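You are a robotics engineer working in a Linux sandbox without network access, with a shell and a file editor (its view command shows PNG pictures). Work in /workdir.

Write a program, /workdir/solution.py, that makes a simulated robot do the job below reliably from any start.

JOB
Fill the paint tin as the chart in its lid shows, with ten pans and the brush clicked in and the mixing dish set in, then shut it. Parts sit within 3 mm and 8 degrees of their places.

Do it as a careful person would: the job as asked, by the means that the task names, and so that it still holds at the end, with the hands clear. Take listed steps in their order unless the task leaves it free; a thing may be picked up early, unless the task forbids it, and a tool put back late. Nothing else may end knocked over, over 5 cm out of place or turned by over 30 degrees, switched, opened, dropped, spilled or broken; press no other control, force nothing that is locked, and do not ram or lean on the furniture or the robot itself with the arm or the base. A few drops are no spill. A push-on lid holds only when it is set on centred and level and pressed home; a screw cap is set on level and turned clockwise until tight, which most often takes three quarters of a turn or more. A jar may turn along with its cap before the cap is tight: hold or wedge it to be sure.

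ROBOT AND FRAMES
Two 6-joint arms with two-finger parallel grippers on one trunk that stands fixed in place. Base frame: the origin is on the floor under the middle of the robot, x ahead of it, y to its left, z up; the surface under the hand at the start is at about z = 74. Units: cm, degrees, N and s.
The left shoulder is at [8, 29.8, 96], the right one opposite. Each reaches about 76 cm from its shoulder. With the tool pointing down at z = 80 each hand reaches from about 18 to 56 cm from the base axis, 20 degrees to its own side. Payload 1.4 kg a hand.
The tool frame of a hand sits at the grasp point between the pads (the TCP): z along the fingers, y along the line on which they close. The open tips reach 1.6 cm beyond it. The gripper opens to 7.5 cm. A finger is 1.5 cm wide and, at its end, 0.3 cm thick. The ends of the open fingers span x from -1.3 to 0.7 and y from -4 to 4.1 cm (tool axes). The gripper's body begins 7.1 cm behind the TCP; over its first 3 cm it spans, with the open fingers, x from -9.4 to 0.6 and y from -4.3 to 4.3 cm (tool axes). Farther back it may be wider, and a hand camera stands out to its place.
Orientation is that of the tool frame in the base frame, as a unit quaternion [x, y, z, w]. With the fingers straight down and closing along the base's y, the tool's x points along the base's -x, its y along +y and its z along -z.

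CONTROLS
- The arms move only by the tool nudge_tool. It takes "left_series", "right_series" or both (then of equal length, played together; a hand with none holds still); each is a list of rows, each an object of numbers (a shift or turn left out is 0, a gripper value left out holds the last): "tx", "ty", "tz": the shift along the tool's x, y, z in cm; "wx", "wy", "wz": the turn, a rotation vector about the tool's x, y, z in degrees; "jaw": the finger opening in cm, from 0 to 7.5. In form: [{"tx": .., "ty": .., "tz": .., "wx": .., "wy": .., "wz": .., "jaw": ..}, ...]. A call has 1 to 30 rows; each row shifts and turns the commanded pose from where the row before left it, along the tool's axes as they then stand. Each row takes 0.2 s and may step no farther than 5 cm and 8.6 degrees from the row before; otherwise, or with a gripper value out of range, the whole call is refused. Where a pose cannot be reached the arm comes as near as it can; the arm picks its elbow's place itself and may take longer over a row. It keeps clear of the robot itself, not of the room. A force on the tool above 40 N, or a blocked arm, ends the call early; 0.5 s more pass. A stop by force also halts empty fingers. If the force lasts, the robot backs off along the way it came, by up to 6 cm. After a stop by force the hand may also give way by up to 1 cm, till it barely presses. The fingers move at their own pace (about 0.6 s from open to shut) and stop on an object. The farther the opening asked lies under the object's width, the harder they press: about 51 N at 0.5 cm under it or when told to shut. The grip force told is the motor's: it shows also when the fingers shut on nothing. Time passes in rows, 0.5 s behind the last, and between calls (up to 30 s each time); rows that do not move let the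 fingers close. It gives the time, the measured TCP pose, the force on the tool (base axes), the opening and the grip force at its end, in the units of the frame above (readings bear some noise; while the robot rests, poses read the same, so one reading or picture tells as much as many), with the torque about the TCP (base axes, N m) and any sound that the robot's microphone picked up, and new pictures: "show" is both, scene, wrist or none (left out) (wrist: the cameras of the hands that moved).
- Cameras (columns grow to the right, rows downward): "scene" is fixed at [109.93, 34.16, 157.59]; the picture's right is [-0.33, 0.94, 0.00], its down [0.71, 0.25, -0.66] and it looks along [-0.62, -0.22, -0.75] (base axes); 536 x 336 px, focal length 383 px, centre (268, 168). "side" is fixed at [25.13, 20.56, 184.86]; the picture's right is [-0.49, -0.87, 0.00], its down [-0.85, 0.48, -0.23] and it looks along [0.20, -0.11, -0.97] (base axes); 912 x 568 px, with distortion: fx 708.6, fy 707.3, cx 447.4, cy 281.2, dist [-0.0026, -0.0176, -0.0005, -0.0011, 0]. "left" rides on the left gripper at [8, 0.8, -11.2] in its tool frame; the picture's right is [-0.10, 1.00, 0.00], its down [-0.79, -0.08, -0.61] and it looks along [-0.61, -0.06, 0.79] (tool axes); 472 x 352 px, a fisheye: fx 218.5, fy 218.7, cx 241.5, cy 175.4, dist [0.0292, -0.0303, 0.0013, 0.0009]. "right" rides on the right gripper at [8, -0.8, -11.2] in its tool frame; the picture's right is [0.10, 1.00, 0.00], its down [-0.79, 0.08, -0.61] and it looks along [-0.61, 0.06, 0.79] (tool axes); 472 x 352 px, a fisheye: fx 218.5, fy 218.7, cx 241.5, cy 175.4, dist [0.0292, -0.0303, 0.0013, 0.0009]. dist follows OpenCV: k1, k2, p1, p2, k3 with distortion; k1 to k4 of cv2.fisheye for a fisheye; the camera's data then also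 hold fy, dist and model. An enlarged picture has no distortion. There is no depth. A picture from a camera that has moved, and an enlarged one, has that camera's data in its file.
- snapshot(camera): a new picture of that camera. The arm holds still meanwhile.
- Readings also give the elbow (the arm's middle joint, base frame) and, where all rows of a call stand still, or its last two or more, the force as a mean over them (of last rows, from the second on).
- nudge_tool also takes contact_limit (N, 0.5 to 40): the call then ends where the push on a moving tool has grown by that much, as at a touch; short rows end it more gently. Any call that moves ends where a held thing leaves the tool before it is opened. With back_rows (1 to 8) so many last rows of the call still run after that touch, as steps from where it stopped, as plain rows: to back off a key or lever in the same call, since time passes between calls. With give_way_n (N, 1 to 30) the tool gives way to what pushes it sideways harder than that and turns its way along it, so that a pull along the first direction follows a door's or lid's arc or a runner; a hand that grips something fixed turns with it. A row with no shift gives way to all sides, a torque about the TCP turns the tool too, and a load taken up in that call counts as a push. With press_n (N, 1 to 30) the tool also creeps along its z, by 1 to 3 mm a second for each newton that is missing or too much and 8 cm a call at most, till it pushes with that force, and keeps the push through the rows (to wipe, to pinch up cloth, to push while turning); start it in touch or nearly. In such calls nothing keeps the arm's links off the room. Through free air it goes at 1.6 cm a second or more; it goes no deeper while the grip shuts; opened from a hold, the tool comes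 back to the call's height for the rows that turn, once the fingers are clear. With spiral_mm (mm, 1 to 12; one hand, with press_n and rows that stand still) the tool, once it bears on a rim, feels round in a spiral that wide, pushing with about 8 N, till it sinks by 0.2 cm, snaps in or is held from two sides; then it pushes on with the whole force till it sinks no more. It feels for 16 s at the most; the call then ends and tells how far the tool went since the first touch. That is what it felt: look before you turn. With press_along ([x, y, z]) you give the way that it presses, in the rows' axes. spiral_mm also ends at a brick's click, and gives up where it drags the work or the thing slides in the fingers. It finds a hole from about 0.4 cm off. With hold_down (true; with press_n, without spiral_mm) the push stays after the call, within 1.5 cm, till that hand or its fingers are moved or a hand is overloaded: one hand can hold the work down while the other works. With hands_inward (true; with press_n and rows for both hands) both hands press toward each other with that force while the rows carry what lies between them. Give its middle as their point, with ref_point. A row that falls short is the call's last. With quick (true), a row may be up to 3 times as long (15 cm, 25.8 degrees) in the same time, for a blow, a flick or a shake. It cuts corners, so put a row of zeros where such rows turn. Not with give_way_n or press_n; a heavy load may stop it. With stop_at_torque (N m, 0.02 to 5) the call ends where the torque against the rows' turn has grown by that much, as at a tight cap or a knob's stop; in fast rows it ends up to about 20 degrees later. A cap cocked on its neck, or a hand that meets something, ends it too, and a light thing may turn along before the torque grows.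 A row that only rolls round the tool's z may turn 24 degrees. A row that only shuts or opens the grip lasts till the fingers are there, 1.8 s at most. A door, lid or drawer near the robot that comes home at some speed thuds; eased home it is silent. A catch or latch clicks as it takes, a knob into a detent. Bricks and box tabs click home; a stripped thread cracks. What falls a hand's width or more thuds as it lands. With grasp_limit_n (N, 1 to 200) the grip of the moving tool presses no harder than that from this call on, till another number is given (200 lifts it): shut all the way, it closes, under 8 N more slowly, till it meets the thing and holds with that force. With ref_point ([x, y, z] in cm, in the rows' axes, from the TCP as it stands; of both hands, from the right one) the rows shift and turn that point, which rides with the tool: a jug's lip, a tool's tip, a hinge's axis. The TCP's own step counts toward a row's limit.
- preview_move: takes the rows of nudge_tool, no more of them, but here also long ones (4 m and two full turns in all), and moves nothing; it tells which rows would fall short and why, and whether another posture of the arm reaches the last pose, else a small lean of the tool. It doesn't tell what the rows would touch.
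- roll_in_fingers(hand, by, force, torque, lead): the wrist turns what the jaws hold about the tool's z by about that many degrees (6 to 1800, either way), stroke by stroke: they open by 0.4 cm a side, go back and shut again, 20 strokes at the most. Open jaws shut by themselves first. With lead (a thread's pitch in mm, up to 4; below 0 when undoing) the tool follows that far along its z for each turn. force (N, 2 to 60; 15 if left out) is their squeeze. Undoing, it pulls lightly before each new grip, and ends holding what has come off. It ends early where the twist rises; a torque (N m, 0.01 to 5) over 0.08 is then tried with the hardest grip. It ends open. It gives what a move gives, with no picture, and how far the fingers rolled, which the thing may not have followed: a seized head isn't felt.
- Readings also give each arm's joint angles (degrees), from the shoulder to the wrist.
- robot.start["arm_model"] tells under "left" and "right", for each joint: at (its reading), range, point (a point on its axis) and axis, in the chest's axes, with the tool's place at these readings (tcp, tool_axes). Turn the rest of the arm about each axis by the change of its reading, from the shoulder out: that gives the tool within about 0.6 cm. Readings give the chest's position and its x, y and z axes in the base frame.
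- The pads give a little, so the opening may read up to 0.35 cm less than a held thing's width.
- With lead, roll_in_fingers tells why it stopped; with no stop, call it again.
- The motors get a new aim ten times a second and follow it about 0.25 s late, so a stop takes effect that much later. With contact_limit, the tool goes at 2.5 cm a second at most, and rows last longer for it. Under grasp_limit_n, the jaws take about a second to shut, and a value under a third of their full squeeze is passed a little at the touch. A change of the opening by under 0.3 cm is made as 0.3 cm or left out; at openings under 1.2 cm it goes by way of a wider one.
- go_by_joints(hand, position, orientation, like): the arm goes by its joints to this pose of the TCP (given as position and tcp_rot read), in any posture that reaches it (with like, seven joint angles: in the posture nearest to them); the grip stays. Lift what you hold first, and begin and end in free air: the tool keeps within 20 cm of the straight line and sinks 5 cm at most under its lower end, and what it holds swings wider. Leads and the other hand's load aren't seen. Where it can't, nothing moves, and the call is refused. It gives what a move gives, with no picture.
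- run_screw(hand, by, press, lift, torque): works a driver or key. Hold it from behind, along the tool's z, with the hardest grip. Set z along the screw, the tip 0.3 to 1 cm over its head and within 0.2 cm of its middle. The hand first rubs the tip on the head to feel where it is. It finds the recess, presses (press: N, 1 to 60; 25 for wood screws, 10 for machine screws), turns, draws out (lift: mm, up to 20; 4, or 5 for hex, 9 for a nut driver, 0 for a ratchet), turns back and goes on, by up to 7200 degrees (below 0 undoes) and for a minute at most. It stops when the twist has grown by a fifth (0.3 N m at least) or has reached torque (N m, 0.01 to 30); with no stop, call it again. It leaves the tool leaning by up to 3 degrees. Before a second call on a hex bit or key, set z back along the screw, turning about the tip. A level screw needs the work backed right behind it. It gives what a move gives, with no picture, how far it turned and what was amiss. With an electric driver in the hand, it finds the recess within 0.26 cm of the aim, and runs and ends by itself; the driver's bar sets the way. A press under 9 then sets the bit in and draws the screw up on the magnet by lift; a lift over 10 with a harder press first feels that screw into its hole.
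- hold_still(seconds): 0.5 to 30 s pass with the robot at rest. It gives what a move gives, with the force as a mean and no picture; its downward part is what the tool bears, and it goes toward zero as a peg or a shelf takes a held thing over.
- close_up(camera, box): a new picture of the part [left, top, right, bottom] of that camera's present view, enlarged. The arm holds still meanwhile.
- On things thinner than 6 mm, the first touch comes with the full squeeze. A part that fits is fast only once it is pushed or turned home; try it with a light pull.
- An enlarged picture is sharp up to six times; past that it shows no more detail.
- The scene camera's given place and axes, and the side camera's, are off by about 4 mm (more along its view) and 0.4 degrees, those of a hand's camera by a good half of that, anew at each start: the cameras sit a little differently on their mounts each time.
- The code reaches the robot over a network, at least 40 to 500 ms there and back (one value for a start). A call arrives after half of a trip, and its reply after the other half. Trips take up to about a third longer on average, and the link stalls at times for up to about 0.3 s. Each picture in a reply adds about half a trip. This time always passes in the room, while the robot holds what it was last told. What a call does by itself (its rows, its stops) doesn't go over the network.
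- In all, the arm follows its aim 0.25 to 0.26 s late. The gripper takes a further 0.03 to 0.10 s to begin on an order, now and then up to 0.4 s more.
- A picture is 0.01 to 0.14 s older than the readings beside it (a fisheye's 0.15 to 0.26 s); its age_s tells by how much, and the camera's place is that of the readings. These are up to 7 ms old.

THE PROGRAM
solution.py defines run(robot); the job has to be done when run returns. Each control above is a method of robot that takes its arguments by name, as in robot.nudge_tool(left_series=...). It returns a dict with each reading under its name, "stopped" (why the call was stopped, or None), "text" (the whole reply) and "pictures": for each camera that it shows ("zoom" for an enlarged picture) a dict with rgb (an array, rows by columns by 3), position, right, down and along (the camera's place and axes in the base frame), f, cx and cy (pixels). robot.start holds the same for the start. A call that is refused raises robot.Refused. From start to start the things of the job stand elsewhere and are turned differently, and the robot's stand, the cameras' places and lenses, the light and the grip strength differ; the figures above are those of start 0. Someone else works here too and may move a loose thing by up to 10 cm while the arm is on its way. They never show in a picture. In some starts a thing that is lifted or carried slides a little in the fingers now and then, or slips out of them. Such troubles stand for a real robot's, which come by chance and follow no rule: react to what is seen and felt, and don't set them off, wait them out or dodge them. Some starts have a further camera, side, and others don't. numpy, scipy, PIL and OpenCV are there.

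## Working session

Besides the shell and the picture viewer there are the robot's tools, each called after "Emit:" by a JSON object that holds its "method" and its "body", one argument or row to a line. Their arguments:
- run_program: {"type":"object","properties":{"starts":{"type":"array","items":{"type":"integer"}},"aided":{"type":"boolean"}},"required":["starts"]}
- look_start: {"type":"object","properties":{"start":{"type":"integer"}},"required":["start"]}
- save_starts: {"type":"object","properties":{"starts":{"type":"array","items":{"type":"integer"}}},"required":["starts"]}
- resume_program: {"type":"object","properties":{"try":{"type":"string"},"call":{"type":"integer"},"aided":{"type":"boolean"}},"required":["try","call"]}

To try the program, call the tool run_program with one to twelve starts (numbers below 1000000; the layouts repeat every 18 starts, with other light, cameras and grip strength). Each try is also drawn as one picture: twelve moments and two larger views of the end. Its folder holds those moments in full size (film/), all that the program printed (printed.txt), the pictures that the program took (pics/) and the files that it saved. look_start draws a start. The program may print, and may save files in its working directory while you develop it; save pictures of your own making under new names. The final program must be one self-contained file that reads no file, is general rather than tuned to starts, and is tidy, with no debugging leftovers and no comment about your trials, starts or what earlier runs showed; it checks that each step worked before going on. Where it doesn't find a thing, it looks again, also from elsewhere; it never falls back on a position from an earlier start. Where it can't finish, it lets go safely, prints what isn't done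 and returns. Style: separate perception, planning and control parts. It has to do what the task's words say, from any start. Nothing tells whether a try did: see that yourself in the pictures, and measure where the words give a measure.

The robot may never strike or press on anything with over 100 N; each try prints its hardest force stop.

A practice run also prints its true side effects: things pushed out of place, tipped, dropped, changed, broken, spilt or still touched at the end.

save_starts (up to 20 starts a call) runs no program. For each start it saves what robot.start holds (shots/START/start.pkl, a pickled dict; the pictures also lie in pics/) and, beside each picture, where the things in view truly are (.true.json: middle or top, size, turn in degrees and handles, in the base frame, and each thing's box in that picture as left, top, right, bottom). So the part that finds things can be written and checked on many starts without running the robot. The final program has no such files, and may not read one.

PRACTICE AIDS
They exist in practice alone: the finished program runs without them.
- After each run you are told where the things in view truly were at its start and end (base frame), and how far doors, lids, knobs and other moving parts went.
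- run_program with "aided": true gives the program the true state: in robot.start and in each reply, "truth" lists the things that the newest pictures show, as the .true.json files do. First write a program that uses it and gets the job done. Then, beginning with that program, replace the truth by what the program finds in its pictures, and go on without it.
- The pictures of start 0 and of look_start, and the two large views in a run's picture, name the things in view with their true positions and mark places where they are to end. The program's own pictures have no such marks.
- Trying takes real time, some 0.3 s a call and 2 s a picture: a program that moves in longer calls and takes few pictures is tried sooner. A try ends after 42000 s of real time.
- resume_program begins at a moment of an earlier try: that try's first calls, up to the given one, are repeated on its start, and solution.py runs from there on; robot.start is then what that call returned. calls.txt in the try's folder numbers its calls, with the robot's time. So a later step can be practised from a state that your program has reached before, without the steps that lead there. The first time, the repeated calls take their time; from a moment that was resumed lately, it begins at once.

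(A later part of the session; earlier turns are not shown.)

```bash
cd /workdir && cat build.py && python3 build.py && wc -l solution.py && grep -n -i "dbg\|LIDNOW\|pickle\|open(\|truth\|traceback\|trial\|earlier\|start [0-9]\|run [0-9]\|todo\|debug" solution.py; sed -n 1,40p solution.py; grep -n "^ *#" solution.py | grep -v "=====" | cut -c1-150
```

```text
import glob,sys,re
s=''.join(open(f).read().rstrip('\n')+'\n\n\n' for f in sorted(glob.glob('/workdir/src/[a-w]_*.py')))
if len(sys.argv)==1: s=''.join(l for l in s.splitlines(True) if not l.lstrip().startswith('dbg('))
for f in sys.argv[1:]: s+=open(f).read()+'\n'
compile(s,'solution.py','exec')
open('/workdir/solution.py','w').write(s.rstrip('\n')+'\n')
2855 solution.py
"""Fill a paint tin as the chart in its lid shows, and shut it.

The hand cameras find the tin, read its chart and find the parts. Each pan, the dish and the brush
is then taken, measured in the fingers, lined up with its seat and pressed in. Last, the lid is stood
up by its wall, tipped over and pressed until its catch clicks.

The file holds, in this order: geometry, perception, planning, control and the job.
"""

import collections
import copy
import functools
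import itertools
import re

import cv2
import numpy as np
from scipy import ndimage
from scipy.optimize import linear_sum_assignment
from scipy.spatial.transform import Rotation

# =============================================================================
# Geometry: poses are 4x4 matrices in cm, angles are in degrees
# =============================================================================

UP = np.array([0.0, 0.0, 1.0])
GAMMA = 1.6


def pose(rotation=None, position=None):
    m = np.eye(4)
    if rotation is not None:
        m[:3, :3] = rotation
    if position is not None:
        m[:3, 3] = position
    return m


def shift(x=0.0, y=0.0, z=0.0):
    return pose(position=[x, y, z])
23:# Geometry: poses are 4x4 matrices in cm, angles are in degrees
219:# Perception: fitting the edges of a known shape to pictures
362:# Perception: the shapes of the tin, the parts and the fingers
365:# Tin frame: origin under the middle of its base, x toward the dish, y toward the lid.
375:# Part frames: origin in the middle, y along the length, z up when seated.
616:# Perception: finding the tin
721:# Perception: finding the parts and telling their colours
724:# Each paint's colour as a share of the white beside it.
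1061:# Perception: measuring a known part anew, where it lies or in the fingers
1153:# Perception: what is known of the table
1277:# Planning: the arm's kinematics
1285:# The plate that carries the arms: its upper front corner from the left shoulder, its depth and thickness.
1289:# Balls (x, y, z, radius) in the tool's frame round the fingers, the gripper, the camera and its line of sight.
1402:# Planning: how to take a part, and where to put it down on the way
1411:# By so much the fingers can open round the brush between the rows of pans.
1414:# Outer points of the gripper's body, its camera and the wrist, in the tool's frame.
1627:# Planning: how to swing the lid over, and how to press with the fingertips
1744:# Control: one arm
1749:# Per joint: how far friction keeps it from its aim (degrees) and its stiffness (N cm a degree).
1950:# Control: an arm with its camera and fingers
2054:# Control: looking for things
2057:# Hand (0 left, 1 right), azimuth and tilt of the poses from which the table is surveyed.
2061:# Ever finer surveys: the least strength of a spot, how often it may be looked at, the number of stations.
2190:# Control: taking a part, seating it, putting it down
2193:# Heights over the seat at which a pan meets the ribs, the brush meets its clips, and the brush rests in them.
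2197:# Degrees about the tin's axes; a dish that is turned by more has an end or a side on a rib.
2586:# Control: shutting the lid
2721:# The job
```

```bash
cd /workdir && cat src/j_lid.py src/d_find.py src/h_kin.py | grep -v "^ *dbg" | cut -c1-125
```

```text
# =============================================================================
# Planning: how to swing the lid over, and how to press with the fingertips
# =============================================================================

SIDE_WALL, FAR_WALL = 8.75, 17.55
SWING_COST = 9.0


class Swing:
    """A way to stand the lid up by a wall. Over the last degrees the wall may pivot in the fingers."""

    def __init__(self, hold, tilt, pivot, end):
        self.pivot = pivot
        self.angles = np.linspace(0, end, 21)
        tilts = tilt + np.maximum(self.angles - (end - pivot), 0.0)
        self.firm = int(np.sum(tilts == tilt))
        self.pinches = hold @ np.array([grasp_tool(t, 0, 0.3, 0.0) for t in tilts])
        self.poses = np.array([lid_frame(angle) for angle in self.angles]) @ self.pinches
        self.cost = (tilt / 35) ** 2 + (pivot / 10) ** 2 + 2.0 * (pivot > 0) + (1 + pivot / 10) * ((100 - end) / 6) ** 2


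@functools.cache
def all_swings():
    swings = []
    for end in (90, 100):
        for x, y in itertools.product((-SIDE_WALL, SIDE_WALL), (11.0, 13.5)):
            swings += [Swing(shift(x, y, LID_FLOOR) @ spin(z=-90), tilt, pivot, end)
                       for tilt in (5, 15, 25, 35, 45) for pivot in range(0, 81 - tilt, 10)]
            swings += [Swing(shift(x, y, LID_FLOOR) @ spin(z=90), tilt, 0, end) for tilt in range(-35, 6, 10)]
        swings += [Swing(shift(x, FAR_WALL, LID_FLOOR) @ spin(z=yaw), tilt, 0, end)
                   for x in (-4.5, 0.0, 4.5) for yaw in (0, 180) for tilt in range(-25, 46, 10)]
    return [swing for swing in swings if carried(swing.poses, HAND_POINTS)[..., 2].min() > 2.0]


def plan_swing(kins, scene):
    """The cost of the best way to stand the lid up, the arm's index and the swing."""
    swings = all_swings()
    tools = scene.tin @ np.array([swing.poses for swing in swings])
    costs = np.array([kin.strain(tools).max(-1) + pose_cost(kin, tools[:, 0])
                      + (np.abs(np.diff(kin.solve(tools), axis=1)).max((1, 2)) / 12) ** 4 for kin in kins])
    costs += (beyond_fence(scene.fence, tools).max(-1) / 2.0) ** 2
    costs += [swing.cost + 6.0 * scene.misses["pivot"] * (swing.pivot > 0) for swing in swings]
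    corners = carried(scene.tin @ lid_frame(15.0), np.array([[x, FAR_WALL, 0.0] for x in (-SIDE_WALL, 0.0, SIDE_WALL)]))
    costs += 3.0 * max(2.5 - kins[0].off_plate(corners).min(), 0.0) ** 2
    for failed in scene.failures:
        near = np.linalg.norm(tools[:, 0, :3, 3] - failed[:3, 3], axis=1) < 2.0
        costs += near * np.maximum(4.0 - 6.0 * unlikeness(failed, tools[:, 0]), 0.0)
    index, best = np.unravel_index(np.argmin(costs), costs.shape)
    return costs[index, best], index, swings[best]


def push_path(x):
    """Where the fingertips go, in the tin's frame, to push the standing lid over from behind."""
    arc = [apply(lid_frame(angle), [x, 15.0, -0.35]) for angle in range(90, 173, 9)]
    return np.array([[x, y, z] for y, z in ((10.0, 16.5), (14.0, 15.0), (14.0, 10.4), (11.0, 10.4))] + arc)


def plan_poke(kins, scene, paths):
    """The arm's index and the tool's poses that best lead the shut fingertips along one of the paths.

    A path lists points in the tin's frame; so are the poses given.
    """
    yaws, tilts = np.array(list(itertools.product(range(0, 360, 15), range(-24, 43, 6)))).T
    holds = np.array([spin(z=yaw) @ grasp_tool(tilt, 0, 0.0, 0.0) for yaw, tilt in zip(yaws, tilts)])
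    poses = np.array([[shift(*point) for point in path] for path in paths])[:, None] @ holds[:, None]
    tools = scene.tin @ poses
    costs = np.array([(kin.strain(tools) + (kin.solve(tools)[..., 5] / 70) ** 2).mean(-1) for kin in kins])
    costs += (beyond_fence(scene.fence, tools).max(-1) / 2.0) ** 2 + (tilts / 14) ** 2
    index, path, hold = np.unravel_index(np.argmin(costs), costs.shape)
    return index, poses[path, hold]


def footprint(tin):
    """Points all over the open tin."""
    return apply(tin @ shift(y=TIN_HALF[1]), face_points(TIN_HALF[0], 2 * TIN_HALF[1], 0.0))


def crowding(scene, tin):
    """A cost for what lies in the way of the tin, if it is drawn to this pose."""
    def gap(points, place):
        return np.linalg.norm((points - place)[:, :2], axis=1).min()

    things = [(part.position, 2.2 + part.half[1]) for part in scene.loose
              if part.name != "blank" and not scene.on_tin(part.position, 0.0)]
    things += [] if scene.rest is None else [(scene.rest, 6.5)]
    now, swept = footprint(scene.tin), np.concatenate([footprint(m) for m in line_between(scene.tin, tin, 1.5)])
    cost = sum(max(min(room, gap(now, place)) - gap(swept, place), 0.0) for place, room in things)
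    before, after = (scene.fence[1] - points @ scene.fence[0] for points in (now, footprint(tin)))
    cost += max(after.max() - max(before.max(), 42.0), 0.0) + max(min(before.min(), 2.0) - after.min(), 0.0)
    return 12.0 * cost


def plan_drag(kins, scene, judge):
    """How to draw the tin to where judge(scene) gives a lower cost; None if there is no such way.

    Gives the arm's index, the tool's pose on a wall in the tin's frame, and the tin's new pose.
    """
    holds = [shift(x, y, z) @ spin(z=yaw) for x in (-4.5, 4.5) for yaw in (0, 180)
             for y, z in ((-5.75, 0.55), (FAR_WALL, LID_FLOOR))]
    holds += [shift(x, 12.0, LID_FLOOR) @ spin(z=yaw) for x in (-SIDE_WALL, SIDE_WALL) for yaw in (-90, 90)]
    pinches = np.array([hold @ grasp_tool(tilt, 0, 0.3, 0.0) for hold in holds for tilt in TILTS])
    effort = np.tile(np.square(TILTS) / 600.0, len(holds)) + 2.0 * (pinches[:, 1, 3] > 5.9)
    middle = pose(position=apply(scene.tin, [0, 5.9, 0]))
    best, plan = judge(scene), None
    for x, y, yaw in itertools.product((0, -4.5, 4.5, -9, 9), (0, -4.5, 4.5, -9, 9), (0, -28, 28, -56, 56)):
        goal = shift(x, y) @ middle @ spin(z=yaw) @ inverse(middle) @ scene.tin
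        tools = np.array([scene.tin] + line_between(scene.tin, goal, 5.0, 20.0))[:, None] @ pinches
        costs = np.array([pose_cost(kin, tools, scene.fence).max(0) for kin in kins]) + effort
        cost = costs.min() + crowding(scene, goal) + (x * x + y * y) / 10.0 + yaw * yaw / 300.0
        if cost < best:
            cost += judge(scene.with_tin(goal))
            index, pinch = np.unravel_index(np.argmin(costs), costs.shape)
            if cost < best and (x or y or yaw):
                best, plan = cost, (index, pinches[pinch], goal)
    return plan
# =============================================================================
# Perception: finding the tin
# =============================================================================


def tin_template(cell):
    """How white the open tin is from above, about its hinge, with zero mean."""
    x, y = np.meshgrid(np.arange(-9.0, 9.01, cell), np.arange(-12.0, 12.01, cell) + 5.9)
    white = np.zeros(x.shape, np.float32)
    white[(np.abs(x) < 8.45) & (np.abs(y) < 5.45)] = 0.8
    white[(np.abs(x) < 8.3) & (np.abs(y - LID_Y) < 5.3)] = 1.0
    for cell_x, cell_y in CELLS:
        white[(np.abs(x - cell_x) < 0.9) & (np.abs(y - LID_Y - cell_y) < 1.7)] = 0.1
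    white -= ndimage.gaussian_filter(white, 1.5 / cell, mode="constant", cval=0.35)
    return white - white.mean()


def search_tin(view, guess, span, turns, cell):
    """The pose near the guess, within a span and by one of the turns, that looks most like the tin."""
    template = tin_template(cell)
    best, best_pose = -np.inf, guess
    for angle in turns:
        hinge = guess @ shift(y=5.9) @ spin(z=angle)
        x_range, y_range = (-9.0 - span, 9.01 + span), (-12.0 - span, 12.01 + span)
        image, seen = view.plan_view(hinge @ shift(z=0.5), x_range, y_range, cell)
        white, seen = image.min(axis=2).astype(np.float32), seen.astype(np.float32)
        blurred = [cv2.GaussianBlur(a, (0, 0), 1.5 / cell) for a in (white * seen, seen)]
        detail = (white - blurred[0] / (blurred[1] + 1e-3)) * seen
        _, score, _, spot = cv2.minMaxLoc(cv2.matchTemplate(detail, template, cv2.TM_CCORR))
        if score > best:
            best, best_pose = score, hinge @ shift(spot[0] * cell - span, spot[1] * cell - span - 5.9)
    return best_pose


def fit_tin(view, guess, raised=0.0, reaches=(1.0, 0.8, 0.6, 0.45, 0.3, 0.2, 0.12, 0.1)):
    """The fit of the open tin. Its lid is taken to lie flat, unless a raised lid fits clearly better."""
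    def fit(start, angle, play, widths):
        return fit_edges([(view, tin_edges)], start, [2, 2, 2, 6, 6, 6, play], widths, [angle])

    free = fit(guess, raised, 2.0, reaches)
    flat = fit(free.pose @ lid_frame(free.extra[0] - FLAT_LID), FLAT_LID, 0.35, reaches[-4:])
    return free if free.extra[0] > 1.0 and free.strays + 10 < flat.strays else flat


def best_tin(view, guesses, raised, chart, least=0):
    """The first good fit of the open tin from any of the guesses, else the best fair one, or None."""
    fair = []
    for guess, options in guesses:
        fit = fit_tin(view, guess, raised, **options)
        if fit.share > 0.68 and fit.count > 80 and fit.pose[2, 2] > 0.9 and shows_chart(view, fit, chart, least):
            if fit.share > 0.85:
                return fit
            fair.append(fit)
    return max(fair, key=lambda fit: fit.share, default=None)


def find_tin(view, guess, span, chart=None):
    """The fit of the open tin, turned any way, within a span of the guess; or None."""
    def guesses():
        for height in (0.0, 2.0, -2.0, 4.0):
            rough = search_tin(view, shift(z=height) @ guess, span, np.arange(0, 360, 8), 0.5)
            for flip in (0, 180):
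                flipped = rough @ HINGE @ spin(z=flip) @ inverse(HINGE)
                yield search_tin(view, flipped, 1.5, (-6, -3, 0, 3, 6), 0.25), {}

    return best_tin(view, guesses(), 0.0, chart, 3)


def track_tin(view, guess, raised, chart):
    """The fit of the open tin, searched the more widely the less it is where it was; or None."""
    def guesses():
        yield guess, {"reaches": (0.25, 0.2, 0.12, 0.1)}
        yield guess, {}
        for start in (guess, shift(z=TABLE_Z + 0.8 - guess[2, 3]) @ levelled(guess)):
            for height in (0.0, -1.7, 1.7):
                yield search_tin(view, shift(z=height) @ start, 4.5, (-8, -4, 0, 4, 8), 0.25), {}

    return best_tin(view, guesses(), raised, chart) or find_tin(view, guess, 13.0, chart)


def find_shut_tin(view, guess):
    """The fit of the shut tin, by the gold line on its lid, near the guess; or None."""
    cell, span = 0.2, 12.0
    scale = view.scale_at(apply(guess, [0, 0, LID_TOP]))
    red, _, blue = np.moveaxis(view.rgb.astype(np.float32), 2, 0)
    size = int(0.4 * scale + 4) | 1
    thin = cv2.morphologyEx((red - blue) / (red + blue + 60), cv2.MORPH_TOPHAT, np.ones((size, size)))
    lines = copy.copy(view)
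    lines.rgb = cv2.GaussianBlur(np.clip(thin, 0.05, 0.2) - 0.05, (0, 0), 0.15 * scale)
    x, y = np.meshgrid(*(np.arange(-half - 1.4, half + 1.41, cell) for half in LABEL_HALF))
    beyond = np.maximum(np.abs(x) - LABEL_HALF[0], np.abs(y) - LABEL_HALF[1])
    template = (np.exp(-(beyond / 0.35) ** 2) - 0.4 * np.exp(-(beyond / 0.9) ** 2)).astype(np.float32)
    found = []
    for height, angle in itertools.product((0.0, -1.3, 1.3), range(-40, 41, 4)):
        tin = levelled(guess) @ shift(z=height) @ spin(z=angle)
        ranges = [(-half - 1.4 - span, half + 1.41 + span) for half in LABEL_HALF]
        image, seen = lines.plan_view(tin @ shift(z=LID_TOP), *ranges, cell)
        _, score, _, spot = cv2.minMaxLoc(cv2.matchTemplate(image * seen, template, cv2.TM_CCORR))
        found.append((score, tin @ shift(*(np.array(spot) * cell - span))))
    sights = [(view.in_channel((thin - 0.02) / 0.4), label_edges)]
    fits = [fit_edges(sights, tin, [2, 2, 2, 1.5, 1.5, 6, 0.03], (0.6, 0.45, 0.3, 0.2, 0.15, 0.12), [2.0 / scale])
            for _, tin in sorted(found, key=lambda pair: -pair[0])[:3]]
    return max((fit for fit in fits if fit.share > 0.75 and fit.count > 75), key=lambda fit: fit.count, default=None)
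# =============================================================================
# Planning: the arm's kinematics
# =============================================================================

MOVING_JOINTS = [0, 1, 3, 4, 5, 6]
SQUARE_POSTURE = np.array([0.0, 0.0, 90.0, 90.0, 90.0, 0.0])
DOWN = np.diag([-1.0, 1.0, -1.0])
LEAST_BEND, EASY_BEND = 19.0, 34.0

# The plate that carries the arms: its upper front corner from the left shoulder, its depth and thickness.
PLATE_CORNER, PLATE_DEPTH, PLATE_THICKNESS = np.array([10.0, 13.4, -10.0]), 24.0, 6.0
SHOULDER_RADIUS = 5.5

# Balls (x, y, z, radius) in the tool's frame round the fingers, the gripper, the camera and its line of sight.
HAND_BALLS = np.array([[x, y, z, radius] for x, z, radius in ((-1.2, -2.0, 1.2), (-1.4, -8.6, 2.5), (-7.4, -8.6, 2.5))
                       for y in (-2.3, 2.3)] + [[-4.4, 0.0, -14.0, 3.5], [9.5, 0.0, -13.5, 2.5]]
                      + [[0.72 * back, 0.0, -back, 0.0] for back in (4.0, 7.0, 9.5)])


def hand_turn(yaw, tilt=0.0):
    """The tool pointing down, turned about the vertical, its tips swung away from its camera."""
    return turn([0, 0, yaw]) @ turn([0, -tilt, 0]) @ DOWN


class Kinematics:
    """One arm's forward and inverse kinematics, from the model that the robot gives.

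    The joints are: swivel, shoulder, elbow, wrist pitch, wrist yaw and roll.
    """

    def __init__(self, start, hand):
        model = start["arm_model"][hand]
        chest = pose(np.array(start["chest axes"]).T, start["chest position"])
        self.home = np.array(model["at"])[MOVING_JOINTS]
        self.low, self.high = np.array(model["range"])[MOVING_JOINTS].T
        self.points = apply(chest, np.array(model["point"])[MOVING_JOINTS])
        self.axes = unit(np.array(model["axis"])[MOVING_JOINTS] @ chest[:3, :3].T)
        u, _, vt = np.linalg.svd(np.array(model["tool_axes"]).T)
        self.tool = chest @ pose(u @ vt, model["tcp"])

        tool, points, axes = self.chain(SQUARE_POSTURE)
        self.shoulder = np.r_[points[0, :2], points[1, 2]]
        self.facing = heading(points[3] - points[0])
        ahead = turn([0, 0, self.facing])[:, 0]
        wrist = np.r_[points[5, :2], points[4, 2]]
        self.wrist = apply(inverse(tool), wrist)
        self.offset = (points[1] - points[0]) @ ahead
        self.links = [length(b - a) for a, b in zip(points[1:4], [*points[2:4], wrist])]
        self.plate = np.abs(self.shoulder) + PLATE_CORNER
        self.straight = 90.0 - angle_between(points[3] - points[2], UP)
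        self.signs = np.sign([axes[0, 2], axes[4] @ ahead, axes[5] @ tool[:3, 2]])

    def chain(self, joints):
        """The tool's pose, and a point on and the direction of each joint's axis."""
        rotation, offset = np.eye(3), np.zeros(3)
        points, axes = np.empty((6, 3)), np.empty((6, 3))
        for i in range(6):
            points[i], axes[i] = rotation @ self.points[i] + offset, rotation @ self.axes[i]
            rotation = rotation @ turn(self.axes[i] * (joints[i] - self.home[i]))
            offset = points[i] - rotation @ self.points[i]
        return pose(rotation, offset) @ self.tool, points, axes

    def forward(self, joints):
        return self.chain(joints)[0]

    def jacobian(self, joints, point=None):
        """The shift of the TCP, or of a given point, per degree of each joint."""
        tool, points, axes = self.chain(joints)
        return np.radians(np.cross(axes, (tool[:3, 3] if point is None else point) - points)).T

    def solve(self, tools):
        """The joints, elbow up, for one pose or many; too far a pose gives a straight arm."""
        tools = np.asarray(tools)
        wrist = tools[..., :3, :3] @ self.wrist + tools[..., :3, 3] - self.shoulder
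        swivel = np.arctan2(wrist[..., 1], wrist[..., 0])

        def in_plane(v):
            c, s = np.cos(swivel), np.sin(swivel)
            return v[..., 0] * c + v[..., 1] * s, v[..., 1] * c - v[..., 0] * s, v[..., 2]

        out, side, up = in_plane(tools[..., :3, 2])
        pitch, yaw = np.arctan2(out, up) % (2 * np.pi), np.arcsin(np.clip(side, -1, 1))
        out, side, up = in_plane(tools[..., :3, 1])
        roll = np.arctan2(up * np.sin(pitch) - out * np.cos(pitch),
                          side * np.cos(yaw) - (out * np.sin(pitch) + up * np.cos(pitch)) * np.sin(yaw))
        upper, fore, hand = self.links
        out = np.hypot(wrist[..., 0], wrist[..., 1]) - self.offset - hand * np.sin(pitch)
        up = wrist[..., 2] - hand * np.cos(pitch)
        bend = np.arccos(np.clip((out ** 2 + up ** 2 - upper ** 2 - fore ** 2) / (2 * upper * fore), -1, 1))
        lift = np.arctan2(out, up) - np.arctan2(fore * np.sin(bend), upper + fore * np.cos(bend))
        swivel, lift, bend, pitch, yaw, roll = np.degrees([swivel, lift, bend, pitch, yaw, roll])
        elbow = bend + self.straight
        return np.stack([self.signs[0] * (swivel - self.facing), lift, elbow, pitch - lift - elbow,
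                         90.0 + self.signs[1] * yaw, self.signs[2] * roll], -1)

    def reaches(self, tool):
        joints = self.solve(tool)
        return np.minimum(joints - self.low, self.high - joints).min() > 1.0 and joints[2] > LEAST_BEND - 3.0

    def drawn_in(self, tool, elbow):
        """A pose, drawn toward the shoulder as far as it takes to bend the elbow so much."""
        inward = unit((self.shoulder - tool[:3, 3]) * [1, 1, 0])
        options = np.array([pose(position=inward * way) @ tool for way in np.arange(0.0, 10.0, 0.25)])
        return options[np.argmax(self.solve(options)[:, 2] >= elbow)]

    def off_plate(self, points):
        """How far points are from the plate that carries the arms, and from the space under it."""
        return np.linalg.norm(np.maximum(np.abs(points) - self.plate, 0.0), axis=-1)

    def clearance(self, tools):
        """How far the hand keeps from the plate and from the arm's own shoulder."""
        points = carried(tools, HAND_BALLS[:, :3])
        off_shoulder = np.linalg.norm((points - self.shoulder)[..., :2], axis=-1) - SHOULDER_RADIUS
        return (np.minimum(self.off_plate(points), off_shoulder) - HAND_BALLS[:, 3]).min(-1)

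    def strain(self, tools):
        """A cost for poses near the arm's limits or near the robot's body; infinite for those beyond them."""
        joints, clearance = self.solve(tools), self.clearance(tools)
        margin = np.minimum(joints - self.low, self.high - joints).min(-1)
        elbow = joints[..., 2]
        cost = (np.maximum(10.0 - margin, 0.0) / 4 + (np.maximum(42.0 - elbow, 0.0) / 12) ** 2
                + 1.6 * np.maximum(3.0 - clearance, 0.0) ** 2)
        return np.where((margin > 3.0) & (elbow > LEAST_BEND) & (clearance > 0.3), cost, np.inf)
```

```bash
cd /workdir && cp solution.py final_v1.py && cp -r src src_ctx16b
```

```text
(no output)
```

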